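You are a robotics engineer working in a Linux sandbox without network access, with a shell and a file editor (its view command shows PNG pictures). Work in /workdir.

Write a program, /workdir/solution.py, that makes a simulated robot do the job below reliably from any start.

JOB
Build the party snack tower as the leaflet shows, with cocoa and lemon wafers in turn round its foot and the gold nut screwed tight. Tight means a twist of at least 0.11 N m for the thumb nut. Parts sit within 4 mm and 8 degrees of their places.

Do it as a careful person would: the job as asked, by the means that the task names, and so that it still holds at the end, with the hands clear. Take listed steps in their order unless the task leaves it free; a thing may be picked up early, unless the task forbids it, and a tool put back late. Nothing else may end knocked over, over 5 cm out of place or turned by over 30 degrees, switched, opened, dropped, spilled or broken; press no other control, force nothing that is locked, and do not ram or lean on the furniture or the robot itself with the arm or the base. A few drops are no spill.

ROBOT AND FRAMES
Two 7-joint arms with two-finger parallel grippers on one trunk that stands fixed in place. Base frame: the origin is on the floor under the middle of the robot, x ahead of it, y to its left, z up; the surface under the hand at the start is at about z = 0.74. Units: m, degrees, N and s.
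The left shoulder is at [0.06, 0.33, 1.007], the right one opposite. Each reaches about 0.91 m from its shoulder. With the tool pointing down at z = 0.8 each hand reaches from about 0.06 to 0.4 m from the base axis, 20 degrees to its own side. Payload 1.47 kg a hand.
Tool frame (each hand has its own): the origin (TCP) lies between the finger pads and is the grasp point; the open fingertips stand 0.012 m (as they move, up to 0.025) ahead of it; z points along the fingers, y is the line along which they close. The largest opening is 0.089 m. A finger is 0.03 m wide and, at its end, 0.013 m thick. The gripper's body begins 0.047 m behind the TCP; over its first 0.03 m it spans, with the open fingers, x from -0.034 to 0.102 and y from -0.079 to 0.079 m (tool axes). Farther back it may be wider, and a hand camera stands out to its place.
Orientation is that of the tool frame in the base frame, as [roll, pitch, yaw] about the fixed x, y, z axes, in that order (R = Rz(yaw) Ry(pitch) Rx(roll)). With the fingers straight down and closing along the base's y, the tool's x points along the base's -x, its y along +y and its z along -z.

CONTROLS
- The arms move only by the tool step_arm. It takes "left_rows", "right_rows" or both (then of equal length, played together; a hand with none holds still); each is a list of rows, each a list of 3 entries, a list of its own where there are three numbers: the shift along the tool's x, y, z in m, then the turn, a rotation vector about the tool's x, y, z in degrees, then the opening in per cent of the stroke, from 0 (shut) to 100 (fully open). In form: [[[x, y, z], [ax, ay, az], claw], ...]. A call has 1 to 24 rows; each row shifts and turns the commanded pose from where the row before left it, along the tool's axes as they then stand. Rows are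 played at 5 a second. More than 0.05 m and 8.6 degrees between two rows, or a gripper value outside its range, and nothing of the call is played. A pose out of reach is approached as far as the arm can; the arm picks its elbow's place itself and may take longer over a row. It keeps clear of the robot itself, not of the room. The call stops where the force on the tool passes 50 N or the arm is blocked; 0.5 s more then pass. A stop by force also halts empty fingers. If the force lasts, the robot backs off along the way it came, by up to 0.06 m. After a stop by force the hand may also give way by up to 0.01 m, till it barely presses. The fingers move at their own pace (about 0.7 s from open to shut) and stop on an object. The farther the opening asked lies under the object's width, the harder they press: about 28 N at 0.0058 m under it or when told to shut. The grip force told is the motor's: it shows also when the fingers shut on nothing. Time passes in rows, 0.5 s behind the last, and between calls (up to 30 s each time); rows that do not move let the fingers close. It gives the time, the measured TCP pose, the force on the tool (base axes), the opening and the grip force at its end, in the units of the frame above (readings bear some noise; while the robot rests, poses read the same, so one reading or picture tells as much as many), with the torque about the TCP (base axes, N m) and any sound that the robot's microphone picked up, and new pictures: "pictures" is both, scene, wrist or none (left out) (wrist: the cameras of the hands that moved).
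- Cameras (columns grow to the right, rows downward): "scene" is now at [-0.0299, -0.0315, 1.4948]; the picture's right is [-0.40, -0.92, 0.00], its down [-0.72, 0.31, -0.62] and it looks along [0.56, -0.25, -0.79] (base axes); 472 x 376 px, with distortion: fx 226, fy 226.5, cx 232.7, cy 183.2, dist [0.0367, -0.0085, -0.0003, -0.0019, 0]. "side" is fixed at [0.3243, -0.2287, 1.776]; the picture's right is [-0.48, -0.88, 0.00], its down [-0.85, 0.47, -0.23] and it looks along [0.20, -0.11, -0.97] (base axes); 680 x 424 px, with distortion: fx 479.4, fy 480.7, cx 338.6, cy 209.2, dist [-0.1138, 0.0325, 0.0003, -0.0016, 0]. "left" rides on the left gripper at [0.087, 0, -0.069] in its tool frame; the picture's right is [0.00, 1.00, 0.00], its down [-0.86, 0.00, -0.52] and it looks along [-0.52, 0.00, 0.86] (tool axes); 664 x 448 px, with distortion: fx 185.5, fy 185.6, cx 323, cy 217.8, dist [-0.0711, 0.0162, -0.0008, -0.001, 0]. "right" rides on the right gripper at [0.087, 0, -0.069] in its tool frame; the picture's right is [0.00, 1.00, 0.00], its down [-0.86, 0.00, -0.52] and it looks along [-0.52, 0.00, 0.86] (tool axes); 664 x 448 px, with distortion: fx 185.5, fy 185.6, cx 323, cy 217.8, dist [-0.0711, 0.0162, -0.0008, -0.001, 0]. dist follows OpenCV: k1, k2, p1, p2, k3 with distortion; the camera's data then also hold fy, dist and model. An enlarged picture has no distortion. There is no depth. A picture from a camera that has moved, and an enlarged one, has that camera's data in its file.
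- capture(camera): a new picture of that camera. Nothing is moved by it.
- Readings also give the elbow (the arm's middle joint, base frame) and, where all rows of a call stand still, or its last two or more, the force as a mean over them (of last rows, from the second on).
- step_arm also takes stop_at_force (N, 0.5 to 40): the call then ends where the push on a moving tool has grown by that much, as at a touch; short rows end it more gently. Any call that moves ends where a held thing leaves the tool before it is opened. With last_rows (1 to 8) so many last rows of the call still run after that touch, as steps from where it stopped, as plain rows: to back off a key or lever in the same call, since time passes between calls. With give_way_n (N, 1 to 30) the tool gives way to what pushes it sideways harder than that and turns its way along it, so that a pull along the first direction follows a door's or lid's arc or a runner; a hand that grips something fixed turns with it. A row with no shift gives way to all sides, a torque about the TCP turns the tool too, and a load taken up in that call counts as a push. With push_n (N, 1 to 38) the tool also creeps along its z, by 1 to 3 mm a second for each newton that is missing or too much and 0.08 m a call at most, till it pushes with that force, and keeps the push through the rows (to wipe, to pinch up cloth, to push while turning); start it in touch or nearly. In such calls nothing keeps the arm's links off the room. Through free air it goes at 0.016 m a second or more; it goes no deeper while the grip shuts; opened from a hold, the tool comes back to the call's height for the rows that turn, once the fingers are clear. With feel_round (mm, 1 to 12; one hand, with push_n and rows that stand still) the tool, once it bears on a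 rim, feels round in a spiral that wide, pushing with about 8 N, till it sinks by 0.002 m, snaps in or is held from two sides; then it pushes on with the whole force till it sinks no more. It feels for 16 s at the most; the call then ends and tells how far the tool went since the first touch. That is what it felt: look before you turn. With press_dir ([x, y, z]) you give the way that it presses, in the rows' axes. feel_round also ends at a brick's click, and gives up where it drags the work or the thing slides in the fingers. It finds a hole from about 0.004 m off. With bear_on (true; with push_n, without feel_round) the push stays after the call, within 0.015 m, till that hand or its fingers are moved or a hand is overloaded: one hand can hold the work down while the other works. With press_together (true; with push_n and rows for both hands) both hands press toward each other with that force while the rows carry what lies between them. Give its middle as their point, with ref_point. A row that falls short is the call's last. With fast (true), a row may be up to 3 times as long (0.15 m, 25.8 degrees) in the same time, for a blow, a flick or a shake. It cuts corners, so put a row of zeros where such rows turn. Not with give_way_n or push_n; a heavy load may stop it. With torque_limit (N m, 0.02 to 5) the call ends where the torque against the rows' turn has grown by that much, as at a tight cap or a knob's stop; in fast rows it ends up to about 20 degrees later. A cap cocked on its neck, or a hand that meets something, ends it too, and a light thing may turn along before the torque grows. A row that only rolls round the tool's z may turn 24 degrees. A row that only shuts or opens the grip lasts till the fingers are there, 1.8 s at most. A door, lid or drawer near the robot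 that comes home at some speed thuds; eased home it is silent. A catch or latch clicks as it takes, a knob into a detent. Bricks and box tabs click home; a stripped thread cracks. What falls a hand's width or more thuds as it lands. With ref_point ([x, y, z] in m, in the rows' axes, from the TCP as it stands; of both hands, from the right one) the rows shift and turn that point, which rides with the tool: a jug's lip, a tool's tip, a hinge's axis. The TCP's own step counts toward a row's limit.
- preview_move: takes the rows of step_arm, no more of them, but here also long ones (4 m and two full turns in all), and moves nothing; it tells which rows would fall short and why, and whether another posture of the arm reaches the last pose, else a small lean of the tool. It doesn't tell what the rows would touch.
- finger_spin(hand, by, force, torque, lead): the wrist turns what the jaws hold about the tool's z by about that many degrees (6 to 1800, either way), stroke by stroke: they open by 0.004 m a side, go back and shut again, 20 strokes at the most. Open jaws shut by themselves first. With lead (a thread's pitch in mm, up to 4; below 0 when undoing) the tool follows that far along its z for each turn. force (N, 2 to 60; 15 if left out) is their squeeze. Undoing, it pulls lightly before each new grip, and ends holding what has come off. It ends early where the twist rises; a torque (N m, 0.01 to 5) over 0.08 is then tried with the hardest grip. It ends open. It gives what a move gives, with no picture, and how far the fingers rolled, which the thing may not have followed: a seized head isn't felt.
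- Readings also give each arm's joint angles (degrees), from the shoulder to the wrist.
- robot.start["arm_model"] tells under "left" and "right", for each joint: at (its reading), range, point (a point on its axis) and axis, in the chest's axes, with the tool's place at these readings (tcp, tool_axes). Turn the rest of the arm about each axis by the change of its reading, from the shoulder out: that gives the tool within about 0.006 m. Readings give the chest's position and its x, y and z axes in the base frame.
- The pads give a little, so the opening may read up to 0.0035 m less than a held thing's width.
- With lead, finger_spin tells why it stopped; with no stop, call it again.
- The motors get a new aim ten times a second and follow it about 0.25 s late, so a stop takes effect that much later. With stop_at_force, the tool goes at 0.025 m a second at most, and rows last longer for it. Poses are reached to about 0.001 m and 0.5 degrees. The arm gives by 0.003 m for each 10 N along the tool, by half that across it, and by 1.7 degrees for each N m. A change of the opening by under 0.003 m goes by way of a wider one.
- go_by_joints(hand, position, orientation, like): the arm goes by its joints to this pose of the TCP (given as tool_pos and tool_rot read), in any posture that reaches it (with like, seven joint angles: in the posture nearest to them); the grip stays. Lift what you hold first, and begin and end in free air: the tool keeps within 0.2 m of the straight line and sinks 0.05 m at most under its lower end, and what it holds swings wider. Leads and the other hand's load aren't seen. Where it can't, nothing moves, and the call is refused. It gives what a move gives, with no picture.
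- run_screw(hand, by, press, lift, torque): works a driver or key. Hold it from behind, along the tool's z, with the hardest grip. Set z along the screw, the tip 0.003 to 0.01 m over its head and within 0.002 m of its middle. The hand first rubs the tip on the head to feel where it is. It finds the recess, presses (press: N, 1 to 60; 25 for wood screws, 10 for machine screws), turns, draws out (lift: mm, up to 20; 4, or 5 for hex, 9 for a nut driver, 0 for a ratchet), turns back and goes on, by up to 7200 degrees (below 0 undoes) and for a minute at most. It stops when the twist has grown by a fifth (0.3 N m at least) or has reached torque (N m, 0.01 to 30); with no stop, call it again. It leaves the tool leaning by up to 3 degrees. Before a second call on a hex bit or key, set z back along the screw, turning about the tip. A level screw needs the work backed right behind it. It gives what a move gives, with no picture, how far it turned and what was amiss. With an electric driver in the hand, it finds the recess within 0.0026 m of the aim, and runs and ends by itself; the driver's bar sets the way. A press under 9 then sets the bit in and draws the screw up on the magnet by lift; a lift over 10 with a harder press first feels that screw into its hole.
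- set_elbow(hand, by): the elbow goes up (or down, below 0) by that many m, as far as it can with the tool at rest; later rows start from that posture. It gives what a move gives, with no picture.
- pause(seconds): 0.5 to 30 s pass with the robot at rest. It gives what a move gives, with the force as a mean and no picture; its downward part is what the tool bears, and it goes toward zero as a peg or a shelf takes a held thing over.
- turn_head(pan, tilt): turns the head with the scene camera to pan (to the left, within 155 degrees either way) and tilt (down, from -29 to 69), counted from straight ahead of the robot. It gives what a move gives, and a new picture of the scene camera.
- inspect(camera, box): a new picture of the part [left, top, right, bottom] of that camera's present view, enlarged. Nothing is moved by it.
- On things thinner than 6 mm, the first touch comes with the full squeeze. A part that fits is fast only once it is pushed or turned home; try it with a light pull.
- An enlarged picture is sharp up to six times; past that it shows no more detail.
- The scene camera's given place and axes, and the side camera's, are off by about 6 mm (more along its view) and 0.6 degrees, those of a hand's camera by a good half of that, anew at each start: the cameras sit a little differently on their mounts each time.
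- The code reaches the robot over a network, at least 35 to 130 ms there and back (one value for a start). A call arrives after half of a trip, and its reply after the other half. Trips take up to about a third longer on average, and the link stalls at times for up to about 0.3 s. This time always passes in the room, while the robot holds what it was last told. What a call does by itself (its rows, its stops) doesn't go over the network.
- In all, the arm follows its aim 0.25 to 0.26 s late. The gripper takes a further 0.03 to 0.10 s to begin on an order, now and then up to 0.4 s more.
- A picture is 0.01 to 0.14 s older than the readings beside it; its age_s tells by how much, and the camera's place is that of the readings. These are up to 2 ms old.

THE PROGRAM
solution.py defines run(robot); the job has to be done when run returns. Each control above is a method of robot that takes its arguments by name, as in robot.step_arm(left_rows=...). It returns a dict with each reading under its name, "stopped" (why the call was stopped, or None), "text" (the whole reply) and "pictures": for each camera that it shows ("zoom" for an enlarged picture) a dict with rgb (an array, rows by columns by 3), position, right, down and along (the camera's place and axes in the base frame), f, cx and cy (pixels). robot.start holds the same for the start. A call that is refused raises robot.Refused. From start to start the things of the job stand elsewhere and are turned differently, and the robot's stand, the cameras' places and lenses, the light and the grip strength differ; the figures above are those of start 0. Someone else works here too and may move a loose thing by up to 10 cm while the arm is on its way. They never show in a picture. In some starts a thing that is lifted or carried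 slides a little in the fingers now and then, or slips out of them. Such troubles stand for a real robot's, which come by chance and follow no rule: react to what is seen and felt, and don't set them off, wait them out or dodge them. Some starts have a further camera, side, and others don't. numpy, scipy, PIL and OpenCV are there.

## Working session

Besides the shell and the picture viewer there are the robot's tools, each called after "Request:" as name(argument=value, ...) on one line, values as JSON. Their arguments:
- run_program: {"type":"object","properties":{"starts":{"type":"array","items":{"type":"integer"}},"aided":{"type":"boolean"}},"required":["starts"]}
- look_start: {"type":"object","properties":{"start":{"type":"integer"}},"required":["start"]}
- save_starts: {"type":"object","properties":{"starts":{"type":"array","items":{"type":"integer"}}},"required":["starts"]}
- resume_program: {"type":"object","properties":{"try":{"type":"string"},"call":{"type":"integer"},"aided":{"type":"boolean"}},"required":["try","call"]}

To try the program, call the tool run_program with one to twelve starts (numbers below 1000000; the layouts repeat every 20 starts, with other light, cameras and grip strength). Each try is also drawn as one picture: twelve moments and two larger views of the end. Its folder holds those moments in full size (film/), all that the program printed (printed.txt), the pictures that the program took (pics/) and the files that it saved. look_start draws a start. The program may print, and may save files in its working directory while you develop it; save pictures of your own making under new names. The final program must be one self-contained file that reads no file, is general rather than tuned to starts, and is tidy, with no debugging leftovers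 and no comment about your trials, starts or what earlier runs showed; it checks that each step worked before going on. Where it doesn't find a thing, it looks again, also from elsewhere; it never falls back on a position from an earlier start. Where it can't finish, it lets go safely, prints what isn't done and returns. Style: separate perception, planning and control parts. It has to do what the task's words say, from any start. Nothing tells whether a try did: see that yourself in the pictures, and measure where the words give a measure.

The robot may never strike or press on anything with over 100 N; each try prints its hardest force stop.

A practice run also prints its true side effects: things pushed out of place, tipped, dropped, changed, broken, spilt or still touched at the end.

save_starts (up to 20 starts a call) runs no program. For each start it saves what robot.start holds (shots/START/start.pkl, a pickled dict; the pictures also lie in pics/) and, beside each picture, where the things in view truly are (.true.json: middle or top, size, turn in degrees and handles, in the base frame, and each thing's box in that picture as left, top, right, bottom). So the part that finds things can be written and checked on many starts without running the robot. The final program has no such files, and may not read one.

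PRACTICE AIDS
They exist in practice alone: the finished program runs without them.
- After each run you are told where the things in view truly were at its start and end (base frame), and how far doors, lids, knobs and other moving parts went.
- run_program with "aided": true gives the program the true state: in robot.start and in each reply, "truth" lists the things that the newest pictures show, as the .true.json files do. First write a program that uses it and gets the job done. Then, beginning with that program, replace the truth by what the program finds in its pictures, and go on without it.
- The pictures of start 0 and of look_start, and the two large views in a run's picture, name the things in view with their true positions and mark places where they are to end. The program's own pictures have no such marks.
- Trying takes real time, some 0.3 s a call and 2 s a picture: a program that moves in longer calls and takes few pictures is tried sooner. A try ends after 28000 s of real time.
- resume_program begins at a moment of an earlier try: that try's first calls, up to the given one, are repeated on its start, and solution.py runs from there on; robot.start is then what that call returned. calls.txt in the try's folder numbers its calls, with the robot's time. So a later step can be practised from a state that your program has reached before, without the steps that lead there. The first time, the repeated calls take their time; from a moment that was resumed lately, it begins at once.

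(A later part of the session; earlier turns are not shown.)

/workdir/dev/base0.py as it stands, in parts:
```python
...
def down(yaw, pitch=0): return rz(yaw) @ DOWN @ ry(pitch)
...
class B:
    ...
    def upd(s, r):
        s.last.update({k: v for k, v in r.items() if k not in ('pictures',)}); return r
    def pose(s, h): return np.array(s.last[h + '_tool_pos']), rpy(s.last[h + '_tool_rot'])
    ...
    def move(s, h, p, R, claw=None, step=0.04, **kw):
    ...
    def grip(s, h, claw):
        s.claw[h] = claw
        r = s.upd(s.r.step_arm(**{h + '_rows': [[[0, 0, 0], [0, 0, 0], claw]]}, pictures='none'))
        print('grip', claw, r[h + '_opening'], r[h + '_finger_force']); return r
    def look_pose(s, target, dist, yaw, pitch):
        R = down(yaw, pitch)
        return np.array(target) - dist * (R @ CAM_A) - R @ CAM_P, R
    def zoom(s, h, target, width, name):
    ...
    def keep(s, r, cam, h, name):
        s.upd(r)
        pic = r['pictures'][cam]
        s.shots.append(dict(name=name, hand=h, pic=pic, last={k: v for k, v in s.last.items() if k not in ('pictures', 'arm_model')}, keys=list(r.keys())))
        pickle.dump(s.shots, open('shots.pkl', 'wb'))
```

```bash
cd /workdir; head -60 runs/004_start0/printed.txt | cut -c1-400; cat > tools/sheet.py <<'E'
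import sys,pickle,cv2,numpy as np,glob,re
def sheet(ims,names,out,cols=3,w=None):
    T=[]
    for im,n in zip(ims,names):
        im=cv2.resize(np.ascontiguousarray(im),(w or 664,int((w or 664)*448/664)),interpolation=cv2.INTER_AREA if (w or 664)<664 else cv2.INTER_CUBIC)
        cv2.putText(im,n,(4,18),0,0.55,(0,0,0),3);cv2.putText(im,n,(4,18),0,0.55,(0,255,255),1);T.append(im)
    while len(T)%cols:T.append(np.zeros_like(T[0]))
    cv2.imwrite(out,np.vstack([np.hstack(T[i:i+cols]) for i in range(0,len(T),cols)])[...,::-1])
if __name__=='__main__':
    S=pickle.load(open(sys.argv[1]+'/shots.pkl','rb'))
    S=[s for s in S if re.search(sys.argv[2],s['name'])]
    sheet([s['pic']['rgb'] for s in S],[s['name'] for s in S],'/workdir/view/a.png',int(sys.argv[3]) if len(sys.argv)>3 else 3,int(sys.argv[4]) if len(sys.argv)>4 else None)
E
python3 tools/sheet.py runs/004_start0 'base|tier_(top|0|40)'
```

```text
left t 2.4 err [1.4 0.3 1.8] [-0.1 -0.1  0.1] [31.1, -31.6, -5.4, 131.9, -2.8, 79.5, -153.0] F [-0.4, 0.1, 0.1] open 0.0889
right t 6.3 err [ 0.6 -4.   3.9] [-0.34  0.1   0.21] [-129.2, -75.8, 82.4, 71.4, 63.1, 129.5, 150.2] F [-0.1, 0.0, 0.8] open 0.0887
time: 6.3
left_tool_pos: [0.3513, 0.2002, 1.0517]
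left_tool_rot: [-180.0, 0.0, 180.0]
left_wrist_force: [-0.5, 0.6, -0.4]
left_ft_torque: [-0.03, 0.0, -0.03]
left_opening: 0.0889
left_finger_force: 0.1
left_joint angles: [31.1, -31.6, -5.4, 131.8, -2.9, 79.6, -153.0]
left_elbow: [-0.0307, 0.3895, 1.2835]
right_tool_pos: [0.5433, -0.242, 0.9239]
right_tool_rot: [-179.6, -31.2, -180.0]
right_wrist_force: [-0.1, 0.0, 0.8]
right_ft_torque: [0.03, 0.01, -0.02]
right_opening: 0.0887
right_finger_force: 0.0
right_joint angles: [-129.2, -75.8, 82.4, 71.4, 63.1, 129.5, 150.2]
right_elbow: [0.2777, -0.1434, 1.0863]
right joints allow a turn about the tool's z of: [30.0, -350.0]
chest position: [-0.0, 0.0001, 1.0072]
chest axes: [[1.0, 0.0, 0.0], [0.0, 1.0, 0.0], [0.0, 0.0, 1.0]]
head pan, tilt: [-23.5, 52.0]
3.31 times; it has an f, cx and cy of its own dict_keys(['stopped', 'text', '3.31 times; it has an f, cx and cy of its own', 'pictures']) dict_keys(['position', 'right', 'down', 'along', 'f', 'cx', 'cy', 'age_s', 'rgb'])
time: 8.1
left_tool_pos: [0.3514, 0.2002, 1.0518]
left_tool_rot: [-180.0, 0.0, 180.0]
left_wrist_force: [0.0, -0.5, -0.4]
left_mean force: [-0.08, -0.12, 0.02]
left_ft_torque: [0.01, 0.0, 0.02]
left_opening: 0.0889
left_finger_force: 0.0
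left_joint angles: [31.1, -31.6, -5.4, 131.8, -2.9, 79.6, -153.0]
left_elbow: [-0.0307, 0.3895, 1.2835]
right_tool_pos: [0.5434, -0.2419, 0.9239]
right_tool_rot: [-179.8, -31.0, -179.9]
right_wrist_force: [-0.3, -0.8, 1.1]
right_mean force: [-0.01, -0.17, 0.18]
right_ft_torque: [0.03, 0.01, 0.01]
right_opening: 0.0887
right_finger_force: 0.1
right_joint angles: [-129.1, -75.8, 82.4, 71.7, 63.3, 129.4, 150.1]
right_elbow: [0.2751, -0.1457, 1.0851]
chest position: [-0.0, 0.0001, 1.0072]
chest axes: [[1.0, 0.0, 0.0], [0.0, 1.0, 0.0], [0.0, 0.0, 1.0]]
head pan, tilt: [-23.5, 52.0]
right t 10.2 err [-2.3  3.2 -2. ] [ 0.1  -0.1   0.02] [-79.0, -95.3, 64.6, 140.9, 80.0, 102.4, 140.2] F [0.1, 0.5, 0.0] open 0.0887
right t 12.8 err [ 0.   0.8 -1.6] [ 0.04  0.4  -0.03] [-99.9, -77.7, 70.2, 128.8, 76.3, 102.6, 59.3] F [0.3, -0.6, -0.2] open 0.0887
right t 16.4 err [  1.2 -35.8  -1.2] [ 0.21 -0.09 39.13] [-96.7, -115.7, 54.6, 128.3, 92.6, 122.9, 175.4] F [-0.9, -0.6, 0.0] open 0.0887
right t 18.0 err [-1.   0.9  1.4] [0.39 0.2  0.27] [-84.6, -103.3, 61.1, 140.1, 83.6, 111.7, 138.2] F [-0.2, 0.7, 0.4] open 0.0887
right t 20.6 err [-11.2   4.9  -1.1] [-0.28 -1.1  -0.1 ] [-173.1, -71.2, 89.2, 18.7, 79.1, 126.4, 164.8] F [-0.2, -0.1, 0.0] open 0.0887
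right t 22.8 err [ 3.3 -1.2 -0.7] [-0.09 -0.1   0.07] [-100.4, -76.8, 70.3, 133.7, 83.7, 83.6, 122.4] F [0.2, -0.1, 0.3] open 0.0887
right t 25.3 err [-0.9 -1.2  2. ] [ 0.08  0.2  -0.15] [-129.3, -61.6, 79.8, 109.7, 74.6, 92.4, 78.9] F [-0.3, 0.1, 0.3] open 0.0887
right t 28.7 err [ 0.1 -6.5  0.1] [ 0.09 -0.2   3.25] [-105.2, -94.0, 64.3, 115.6, 83.6, 99.8, 175.6] F [-0.3, -0.6, -0.1] open 0.0887
right t 31.8 err [ 1.6 -2.4  1. ] [-0.1  0.1  0.1] [-120.0, -66.7, 49.6, 124.2, 46.5, 105.7, 100.8] F [0.4, -0.2, -0.6] open 0.0887
left t 34.6 err [ 0.9 -1.8 -5.6] [0.28 0.1  0.2 ] [43.8, 38.8, 4.0, 79.4, -22.4, 50.3, -120.5] F [0.4, 0.4, 0.8] open 0.0889
left t 36.9 err [-3.  -3.1  7.6] [-0.42 -0.15 -0.47] [5.9, 33.2, 35.2, 95.9, -23.2, 37.6, -176.1] F [-1.4, -1.3, 0.9] open 0.0889
left t 39.1 err [-23.2  31.4 -15.9] [-7.5  -9.57 -5.7 ] [29.0, 63.6, 26.8, 30.1, -23.0, 86.9, -173.8] F [0.2, 0.2, -0.5] open 0.0889
```

View /workdir/view/a.png

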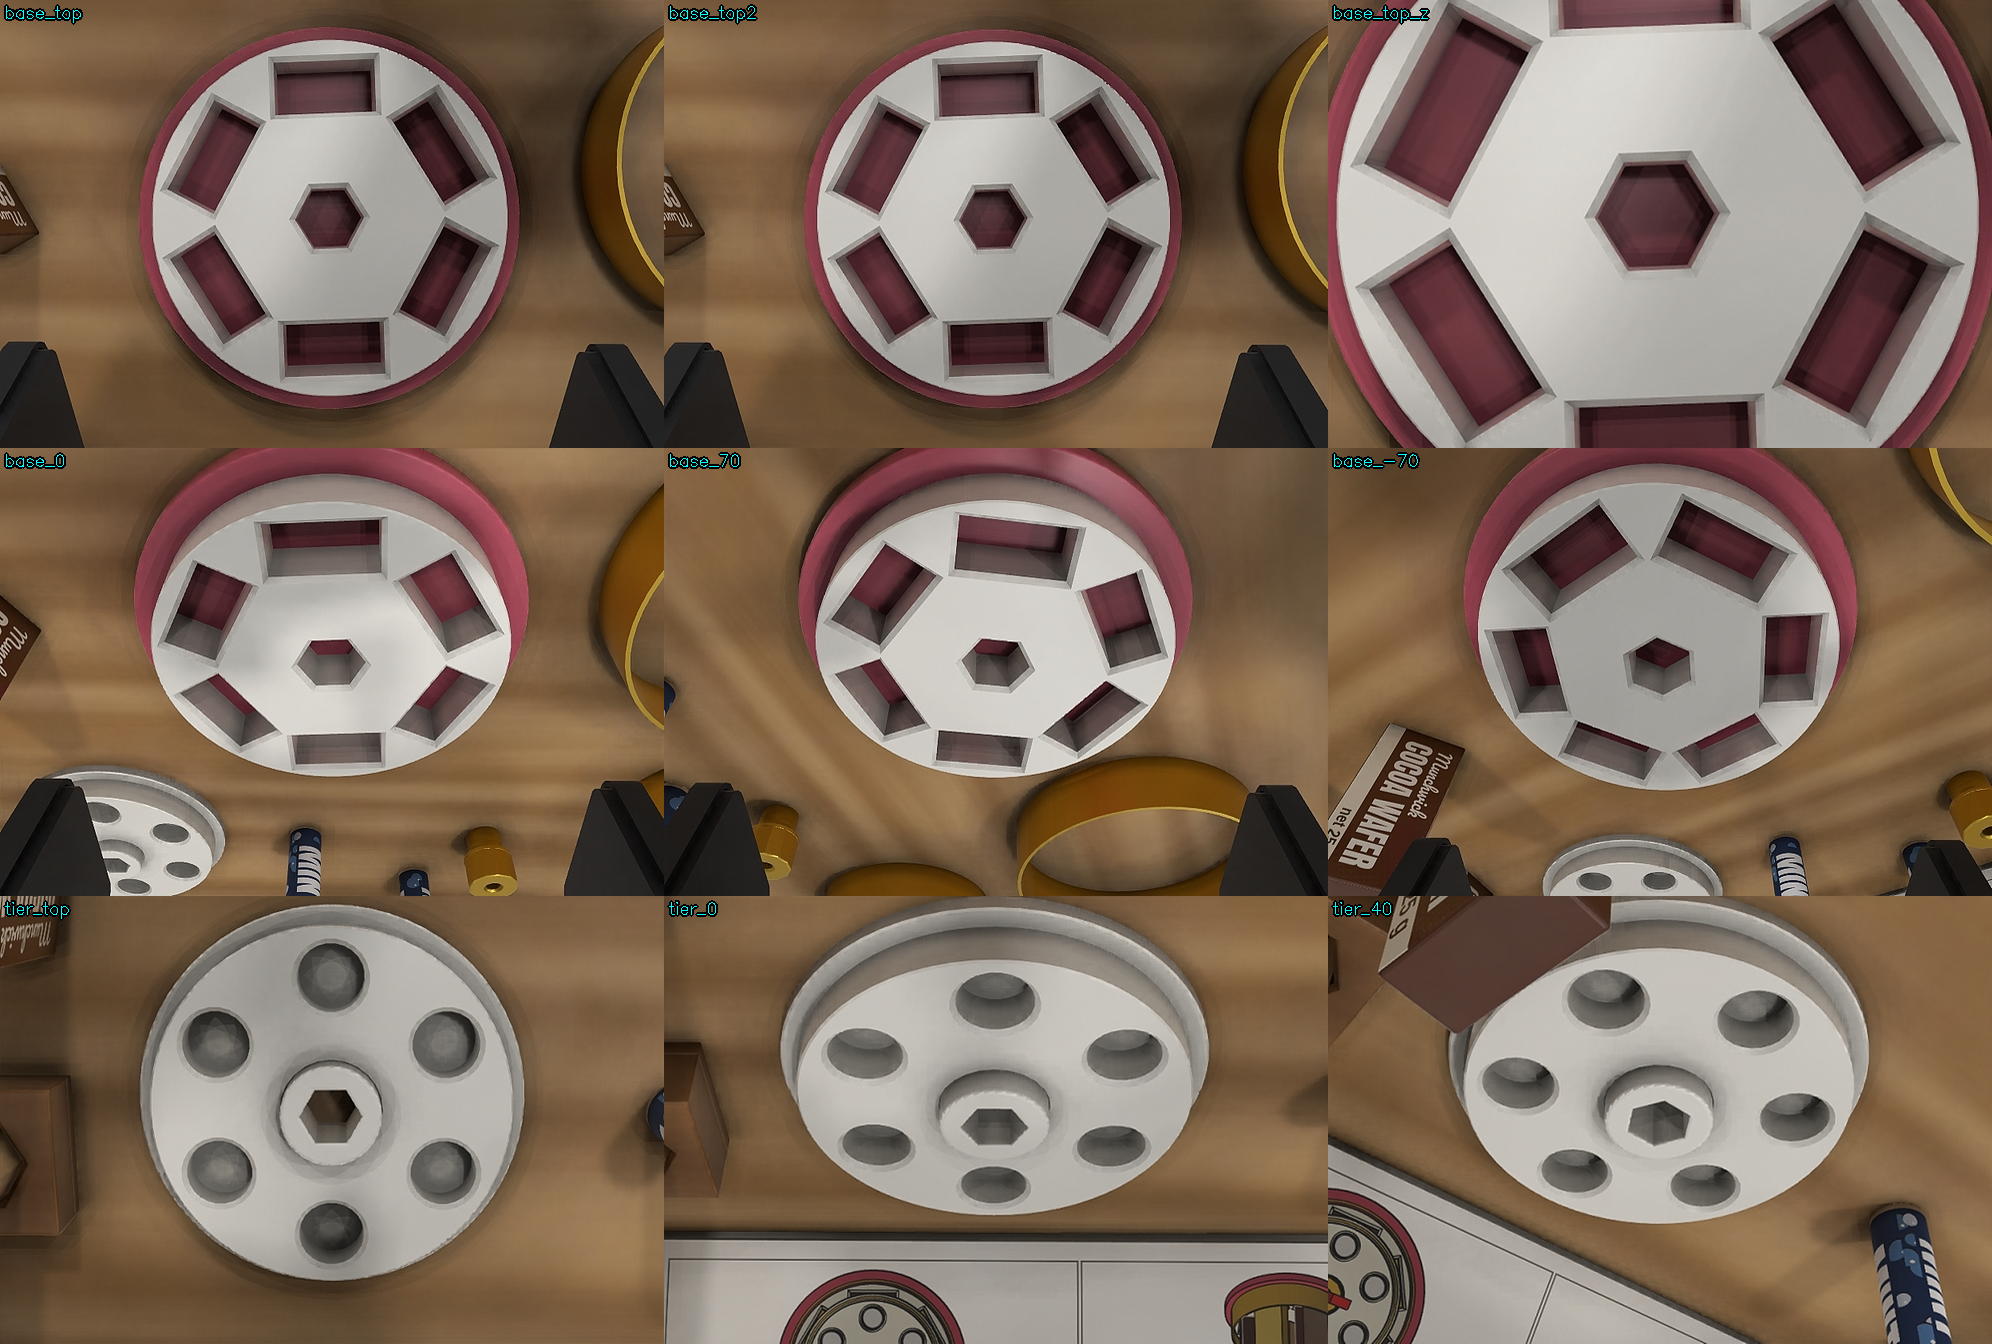

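```bash
cd /workdir; python3 tools/sheet.py runs/004_start0 'post_(0|40)|holder_(0|40)|star_(0|40)|nut|small_0|large_0|small_-45'
```

```text
(no output)
```

View /workdir/view/a.png

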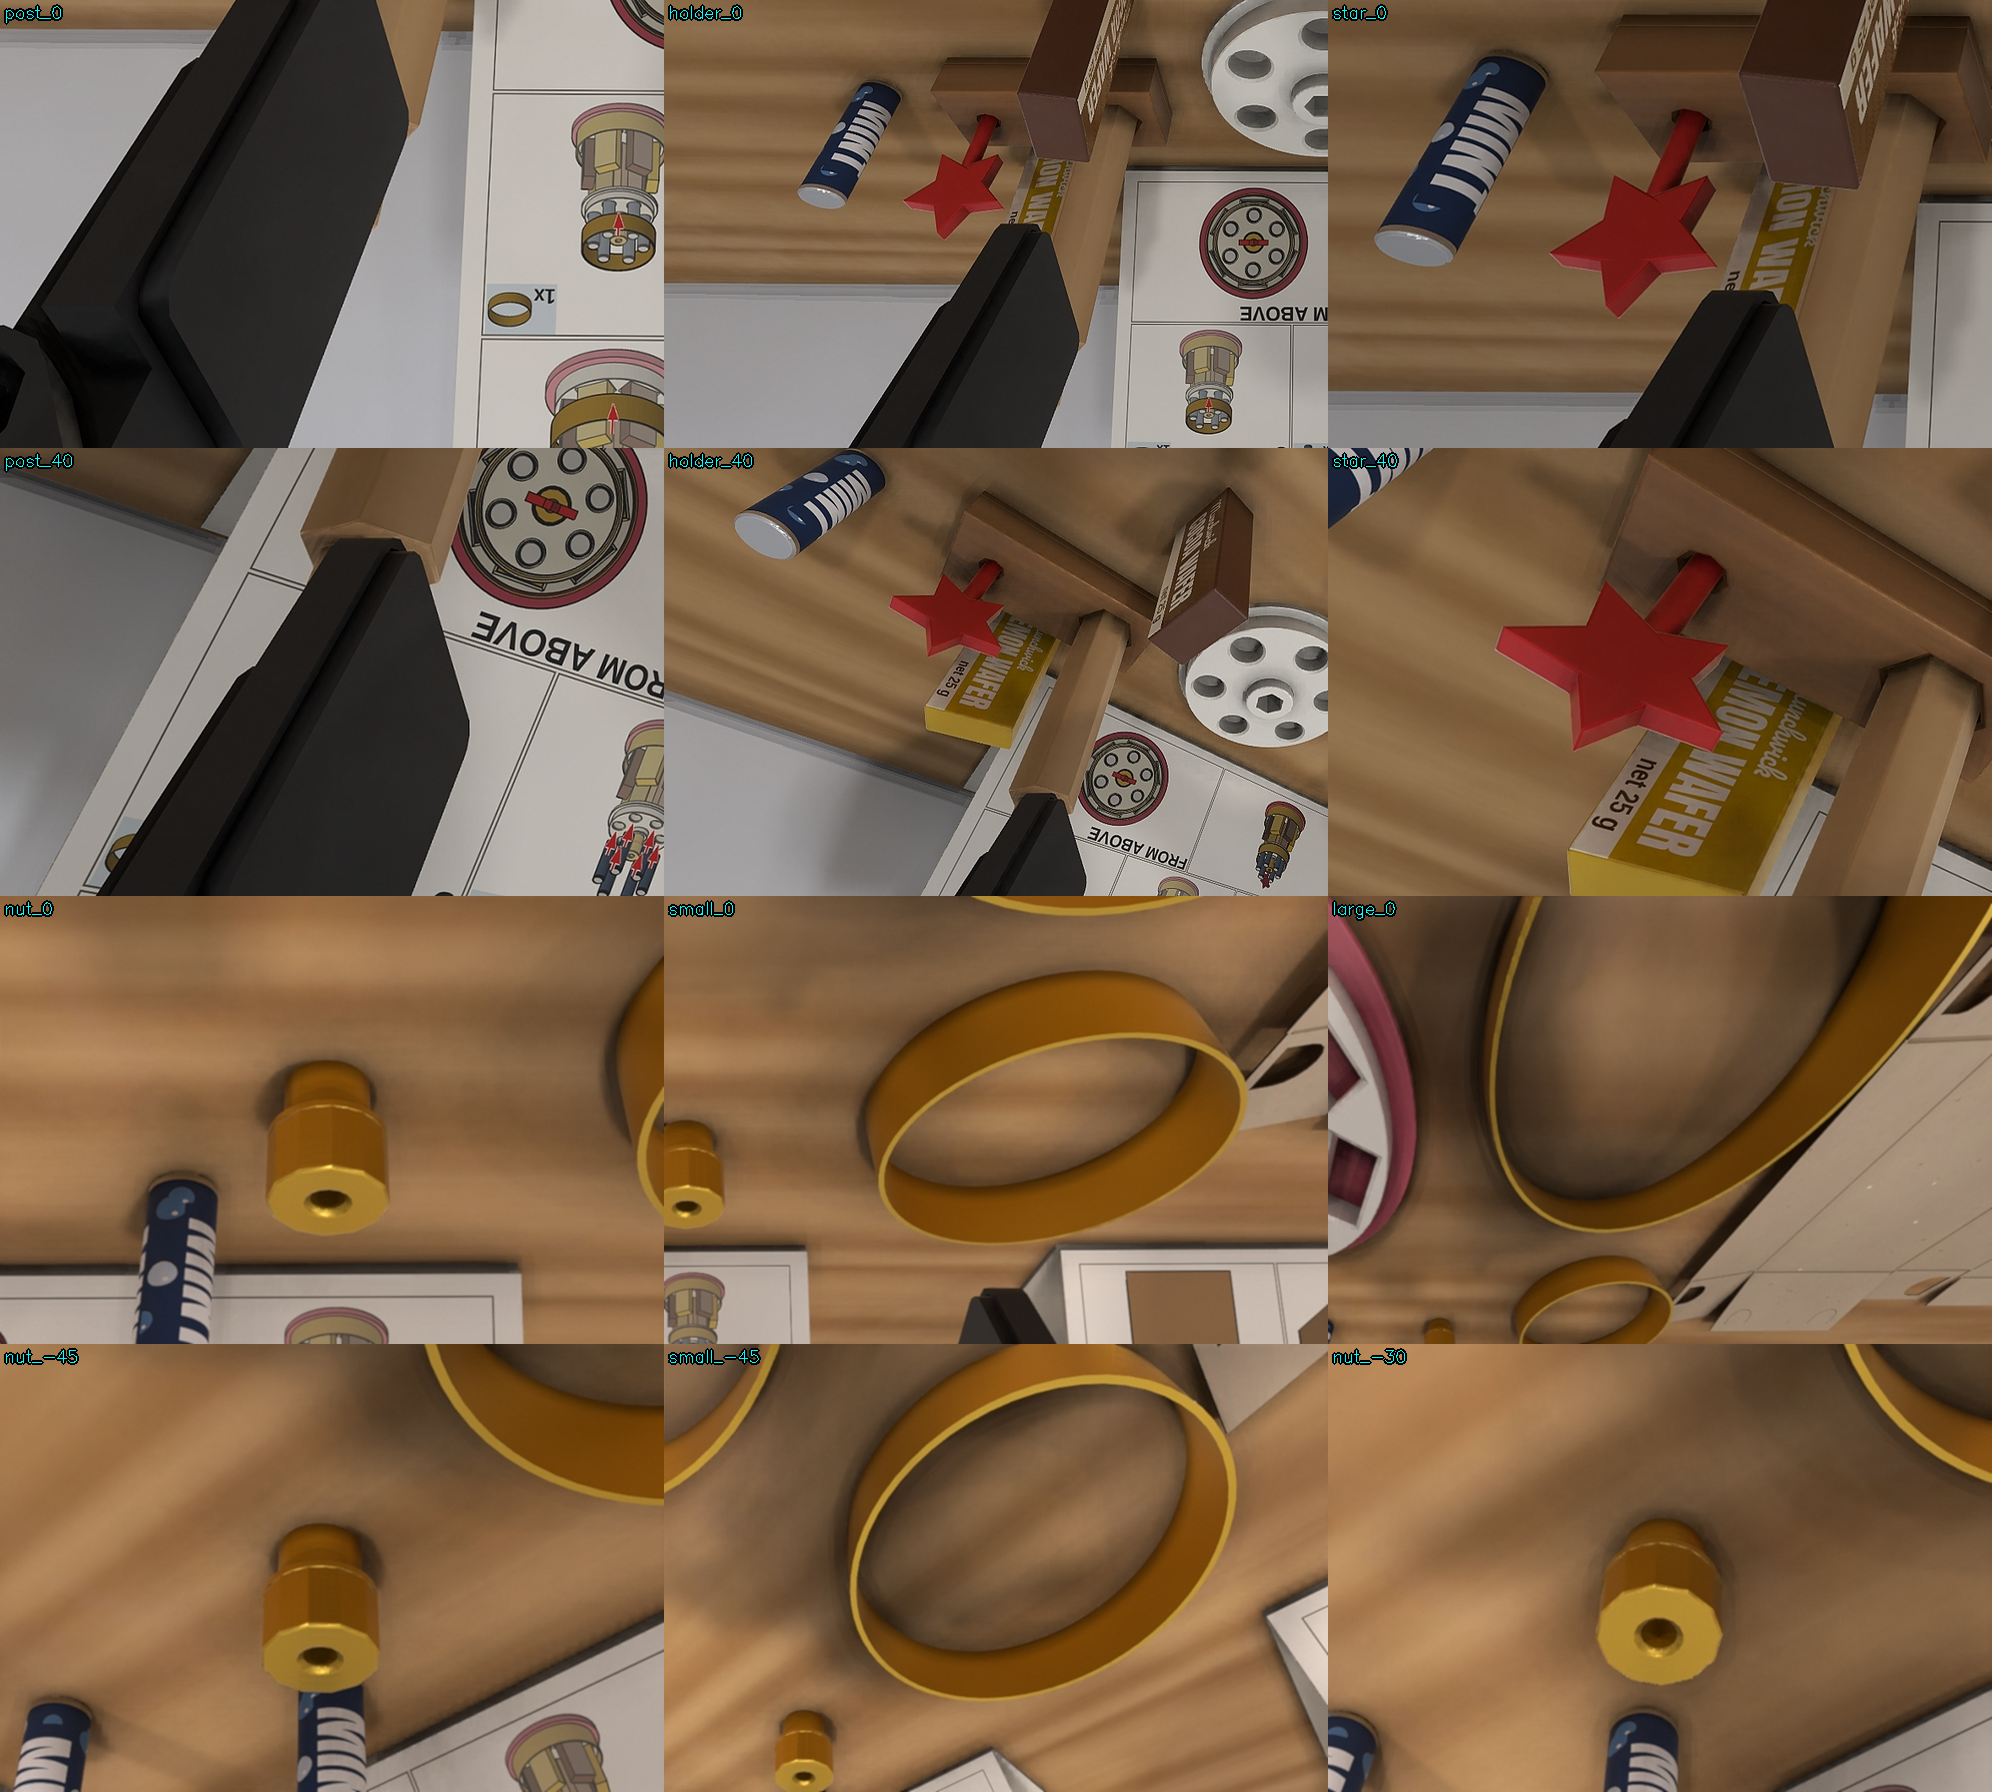

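View /workdir/runs/004_start0/film.png

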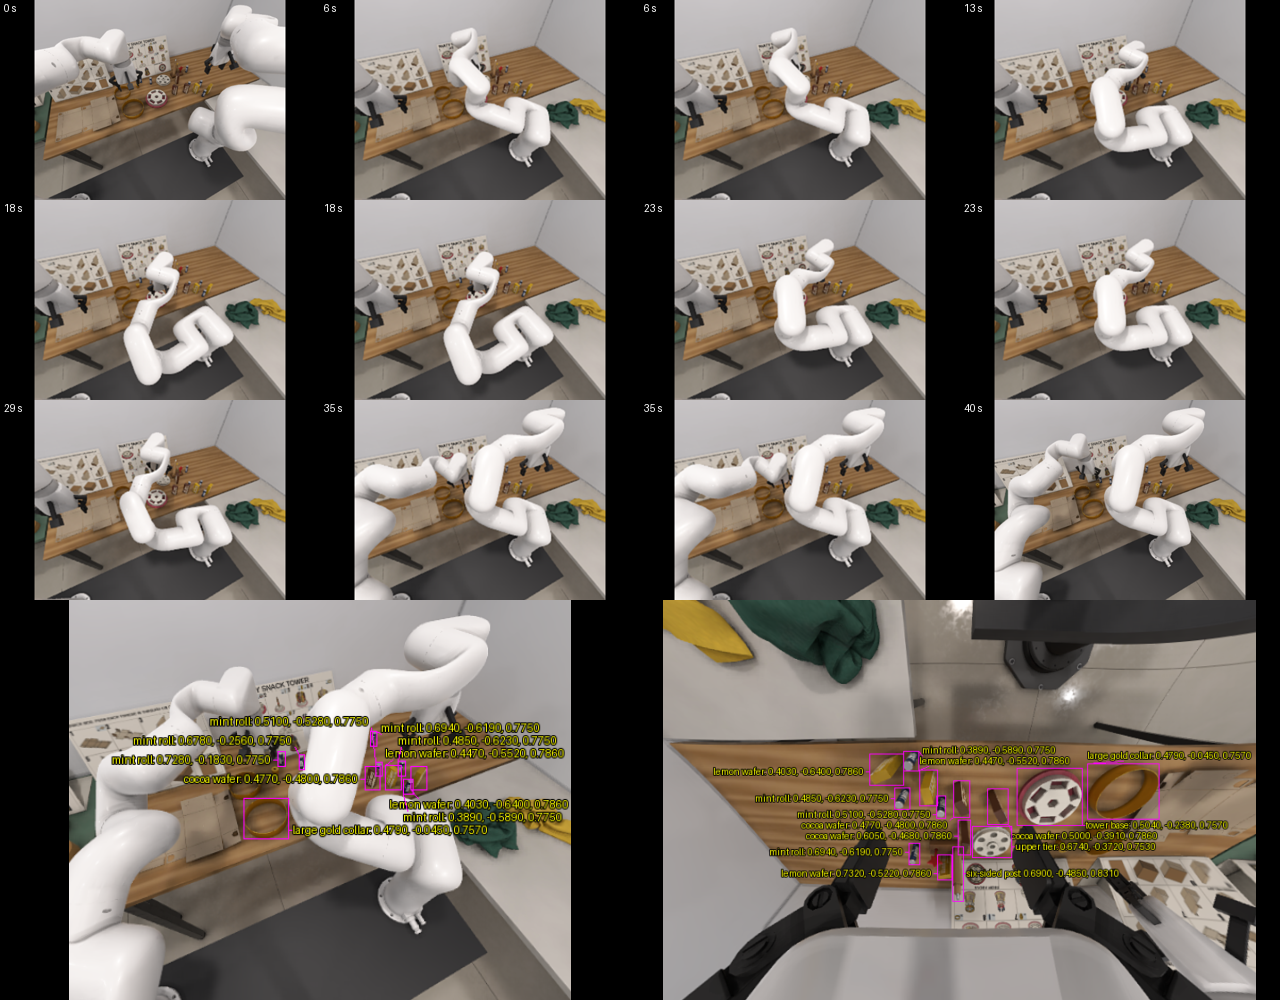

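```bash
cd /workdir; cat > dev/kin0.py <<'E'
def skew(a): return np.array([[0, -a[2], a[1]], [a[2], 0, -a[0]], [-a[1], a[0], 0]])
class Kin:
    def __init__(s, start, h):
        m = start['arm_model'][h]
        c = np.array(start['chest position']); A = np.array(start['chest axes']).T
        s.at = np.radians(m['at']); s.lim = np.radians(m['range'])
        s.pt = np.array(m['point']) @ A.T + c
        s.ax = np.array(m['axis']) @ A.T; s.ax /= np.linalg.norm(s.ax, axis=1)[:, None]
        s.tcp = A @ np.array(m['tcp']) + c
        s.R = Rot.from_matrix(A @ np.array(m['tool_axes']).T).as_matrix()
    def fk(s, q):
        R = np.eye(3); t = np.zeros(3); P = []; Z = []
        for i in range(7):
            P.append(R @ s.pt[i] + t); Z.append(R @ s.ax[i])
            Ri = Rot.from_rotvec(s.ax[i] * (q[i] - s.at[i])).as_matrix()
            t = t + R @ (s.pt[i] - Ri @ s.pt[i]); R = R @ Ri
        return R @ s.tcp + t, R @ s.R, np.array(P), np.array(Z)
    def ik(s, p, R, q):
        q = np.array(q, float)
        for it in range(100):
            p1, R1, P, Z = s.fk(q)
            e = np.r_[p - p1, 0.3 * Rot.from_matrix(R @ R1.T).as_rotvec(), -0.02 * q[2]]
            J = np.vstack([np.cross(Z, p1 - P).T, 0.3 * Z.T, 0.02 * np.eye(7)[2]])
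            dq = np.linalg.solve(J.T @ J + 1e-4 * np.eye(7), J.T @ e)
            q += dq * min(1, 0.3 / (abs(dq).max() + 1e-9))
        q[6] = (q[6] + np.pi) % (2 * np.pi) - np.pi
        return q, np.linalg.norm(e[:6])
def goto(b, h, p, R, j7=None):
    k = Kin(b.r.start, h); p = np.array(p, float)
    az = np.arctan2(*(p - k.pt[0])[[1, 0]]) * (1 if h == 'right' else -1)
    q, e = k.ik(p, R, [az, 0.1, 0, 1.6, 0, 1.4, 0])
    q, e = k.ik(p, R, np.r_[az, 0.1, 0, 1.6, 0, 1.4, q[6]])
    t0 = b.last['time']
    try:
        r = b.upd(b.r.go_by_joints(hand=h, position=list(p), orientation=list(Rot.from_matrix(R).as_euler('xyz', degrees=True)), like=list(np.degrees(q))))
    except b.r.Refused as ex:
        print('REFUSED', ex, np.degrees(q).round(1), e); return
    p1, R1 = b.pose(h)
    print('goto', h, 'dt %.1f' % (b.last['time'] - t0), 'ik', np.degrees(q).round(1), '%.4f' % e, 'got', b.last[h + '_joint angles'], 'err', np.round((p1 - p) * 1000, 1), np.round(np.degrees(Rot.from_matrix(R1 @ R.T).as_rotvec()), 2), r['stopped'], 'fk', np.round(1000 * (k.fk(np.radians(b.last[h + '_joint angles']))[0] - p1), 1))
    return r
E
cat dev/base0.py dev/kin0.py > solution.py; cat >> solution.py <<'E'
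def tr(r):
    for t in (r.get('truth') or []):
        if not any(k in t['name'] for k in ('wafer', 'roll')): print('   ', t)
def run(robot):
    b = B(robot)
    print([k for k in robot.start.keys()])
    r = goto(b, 'left', [0.35, 0.2, 1.05], down(0)); print(r['text'][-300:])
    goto(b, 'right', [0.45, -0.3, 1.0], down(90))
    for i in range(3): b.move('right', [0.45, -0.3, 1.0], down(90))
    for i in range(3): b.move('right', [0.45, -0.3, 0.9], down(90))
    for i in range(2): b.move('right', [0.45, -0.3, 1.0], down(90))
    for i in range(2): b.move('right', [0.55, -0.25, 1.0], down(180))
    for i in range(2): b.move('right', [0.45, -0.5, 1.0], down(270))
    base = [0.504, -0.238, 0.774]
    for yaw, pitch, d in ((300, 0, 0.2), (240, 10, 0.22), (180, 0, 0.3), (120, 20, 0.2), (60, 0, 0.16), (90, 30, 0.35)):
        p, R = b.look_pose(base, d, yaw, pitch); p[2] = max(p[2], 0.9); goto(b, 'right', p, R)
        r = b.zoom('right', base, 0.2, 'base_%d' % yaw)
    print(r.keys()); tr(r)
    post = [0.69, -0.485, 0.9]; star = [0.69, -0.545, 0.8]
    goto(b, 'right', [0.55, -0.4, 1.05], down(90))
    for yaw, pitch in ((30, -30), (70, -10), (-70, -20)):
        p, R = b.look_pose([0.69, -0.5, 0.88], 0.27, yaw, pitch); goto(b, 'right', p, R)
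        b.zoom('right', post, 0.05, 'post_%d' % yaw)
        b.zoom('right', [0.69, -0.52, 0.83], 0.2, 'holder_%d' % yaw)
        tr(b.zoom('right', star, 0.1, 'star_%d' % yaw))
    nut = [0.685, -0.138, 0.755]
    goto(b, 'right', [0.55, -0.3, 1.05], down(-50))
    for yaw, pitch in ((0, -30), (60, -10), (-30, -10)):
        p, R = b.look_pose(nut, 0.25, yaw, pitch); goto(b, 'right', p, R)
        tr(b.zoom('right', nut, 0.08, 'nut_%d' % yaw))
        tr(b.zoom('right', [0.645, -0.02, 0.755], 0.18, 'small_%d' % yaw))
    goto(b, 'right', [0.45, -0.15, 1.0], down(90))
    goto(b, 'left', [0.45, 0.14, 0.99], down(-90, -50))
    for c in (100, 50, 0):
        b.grip('right', c); b.zoom('left', [0.45, -0.15, 1.06], 0.2, 'gx_%d' % c)
    goto(b, 'right', [0.45, -0.15, 1.0], down(180))
    b.zoom('left', [0.48, -0.15, 1.08], 0.25, 'gy')
    for c in (0, 25, 50):
        b.grip('right', c); b.keep(robot.capture(camera='right'), 'right', 'right', 'own_%d' % c)
E
```

```text
(no output)
```

Request:
run_program(starts=[0], aided=true)

```text
start 0: the program ran to its end; ended at 84 s after 65 calls; force stops 0; side effects: none; picture: runs/005_start0/film.png
truly, at the start (base frame, m): tower base middle [0.504, -0.238, 0.757], turned -87.0 degrees; six-sided post middle [0.69, -0.485, 0.831], turned -90.0 degrees; cocoa wafer middle [0.5, -0.391, 0.786], turned 31.0 degrees; lemon wafer middle [0.447, -0.552, 0.786], turned -171.0 degrees; cocoa wafer middle [0.477, -0.48, 0.786], turned -154.0 degrees; lemon wafer middle [0.403, -0.64, 0.786], turned -67.0 degrees; cocoa wafer middle [0.605, -0.468, 0.786], turned -10.0 degrees; lemon wafer middle [0.732, -0.522, 0.786], turned -75.0 degrees; upper tier middle [0.674, -0.372, 0.753], turned -90.0 degrees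; mint roll middle [0.389, -0.589, 0.775], turned 173.0 degrees; mint roll middle [0.728, -0.183, 0.775], turned -74.0 degrees; mint roll middle [0.678, -0.256, 0.775], turned 145.0 degrees; mint roll middle [0.485, -0.623, 0.775], turned -52.0 degrees; mint roll middle [0.694, -0.619, 0.775], turned -68.0 degrees; mint roll middle [0.51, -0.528, 0.775], turned -37.0 degrees; large gold collar middle [0.479, -0.045, 0.757], turned -82.0 degrees
truly, at the end (base frame, m): tower base middle [0.504, -0.238, 0.757], turned -87.0 degrees; six-sided post middle [0.69, -0.485, 0.831], turned -90.0 degrees; cocoa wafer middle [0.5, -0.391, 0.786], turned 31.0 degrees; lemon wafer middle [0.447, -0.552, 0.786], turned -171.0 degrees; cocoa wafer middle [0.477, -0.48, 0.786], turned -154.0 degrees; lemon wafer middle [0.403, -0.64, 0.786], turned -67.0 degrees; cocoa wafer middle [0.605, -0.468, 0.786], turned -10.0 degrees; lemon wafer middle [0.732, -0.522, 0.786], turned -75.0 degrees; upper tier middle [0.674, -0.372, 0.753], turned -90.0 degrees; mint roll middle [0.389, -0.589, 0.775], turned 173.0 degrees; mint roll middle [0.728, -0.183, 0.775], turned -74.0 degrees; mint roll middle [0.678, -0.256, 0.775], turned 145.0 degrees; mint roll middle [0.485, -0.623, 0.775], turned -52.0 degrees; mint roll middle [0.694, -0.619, 0.775], turned -68.0 degrees; mint roll middle [0.51, -0.528, 0.775], turned -37.0 degrees; large gold collar middle [0.479, -0.045, 0.757], turned -82.0 degrees
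0.774]}
    {'name': 'six-sided post', 'centre': [0.69, -0.485, 0.831], 'size': [0.028, 0.024, 0.173], 'yaw': -90.0, 'tilt': 0, 'foot_top_z': [0.745, 0.918]}
    {'name': 'upper tier', 'centre': [0.674, -0.372, 0.753], 'size': [0.128, 0.126, 0.026], 'yaw': -90.0, 'tilt': 0, 'foot_top_z': [0.74, 0.766]}
    {'name': 'large gold collar', 'centre': [0.479, -0.045, 0.757], 'size': [0.153, 0.153, 0.034], 'yaw': -82.0, 'tilt': 0, 'foot_top_z': [0.74, 0.774]}
goto right dt 6.1 ik [  24.1   26.7   -0.    95.8  -10.3   52.1 -119.9] 0.0000 got [24.6, 26.8, -0.6, 95.8, -9.8, 51.8, -120.2] err [ 0.8 -0.  -0.7] [ 0.17 -0.1  -0.07] None fk [-0.3  0.4 -0.2]
    {'name': 'tower base', 'centre': [0.504, -0.238, 0.757], 'size': [0.17, 0.17, 0.034], 'yaw': -87.0, 'tilt': 0, 'foot_top_z': [0.74, 0.774]}
    {'name': 'six-sided post', 'centre': [0.69, -0.485, 0.831], 'size': [0.028, 0.024, 0.173], 'yaw': -90.0, 'tilt': 0, 'foot_top_z': [0.745, 0.918]}
    {'name': 'upper tier', 'centre': [0.674, -0.372, 0.753], 'size': [0.128, 0.126, 0.026], 'yaw': -90.0, 'tilt': 0, 'foot_top_z': [0.74, 0.766]}
    {'name': 'large gold collar', 'centre': [0.479, -0.045, 0.757], 'size': [0.153, 0.153, 0.034], 'yaw': -82.0, 'tilt': 0, 'foot_top_z': [0.74, 0.774]}
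    {'name': 'tower base', 'centre': [0.504, -0.238, 0.757], 'size': [0.17, 0.17, 0.034], 'yaw': -87.0, 'tilt': 0, 'foot_top_z': [0.74, 0.774]}
    {'name': 'six-sided post', 'centre': [0.69, -0.485, 0.831], 'size': [0.028, 0.024, 0.173], 'yaw': -90.0, 'tilt': 0, 'foot_top_z': [0.745, 0.918]}
    {'name': 'upper tier', 'centre': [0.674, -0.372, 0.753], 'size': [0.128, 0.126, 0.026], 'yaw': -90.0, 'tilt': 0, 'foot_top_z': [0.74, 0.766]}
    {'name': 'large gold collar', 'centre': [0.479, -0.045, 0.757], 'size': [0.153, 0.153, 0.034], 'yaw': -82.0, 'tilt': 0, 'foot_top_z': [0.74, 0.774]}
goto right dt 6.2 ik [ 24.7  -8.8   0.  121.1  -0.   67.7 114.8] 0.0000 got [25.8, -8.8, -1.0, 121.2, -0.1, 67.5, 114.6] err [ 0.3  0.  -0.6] [ 0.1 -0.1  0.2] None fk [-0.1  0.3 -0.2]
goto left dt 5.3 ik [  4.  -10.8  -0.  135.4  56.9  65.9  64.1] 0.0000 got [2.1, -10.9, 1.7, 135.5, 57.3, 66.1, 63.8] err [ 0.  -0.1 -0.3] [-0.1  -0.06  0.08] None fk [0.  0.5 0.6]
grip 100 0.0887 0.1
grip 50 0.0444 0.1
grip 0 0.0002 20.8
goto right dt 3.0 ik [ 24.8  -8.8   0.  121.1  -0.   67.7  24.8] 0.0000 got [30.3, -8.7, -5.3, 120.9, -0.8, 67.8, 25.5] err [ 0.3  0.2 -0.5] [ 0.1  0.1 -0.1] None fk [ 0.4 -0.3  0.5]
grip 0 0.0002 20.2
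grip 25 0.0221 0.0
grip 50 0.0448 0.0
```

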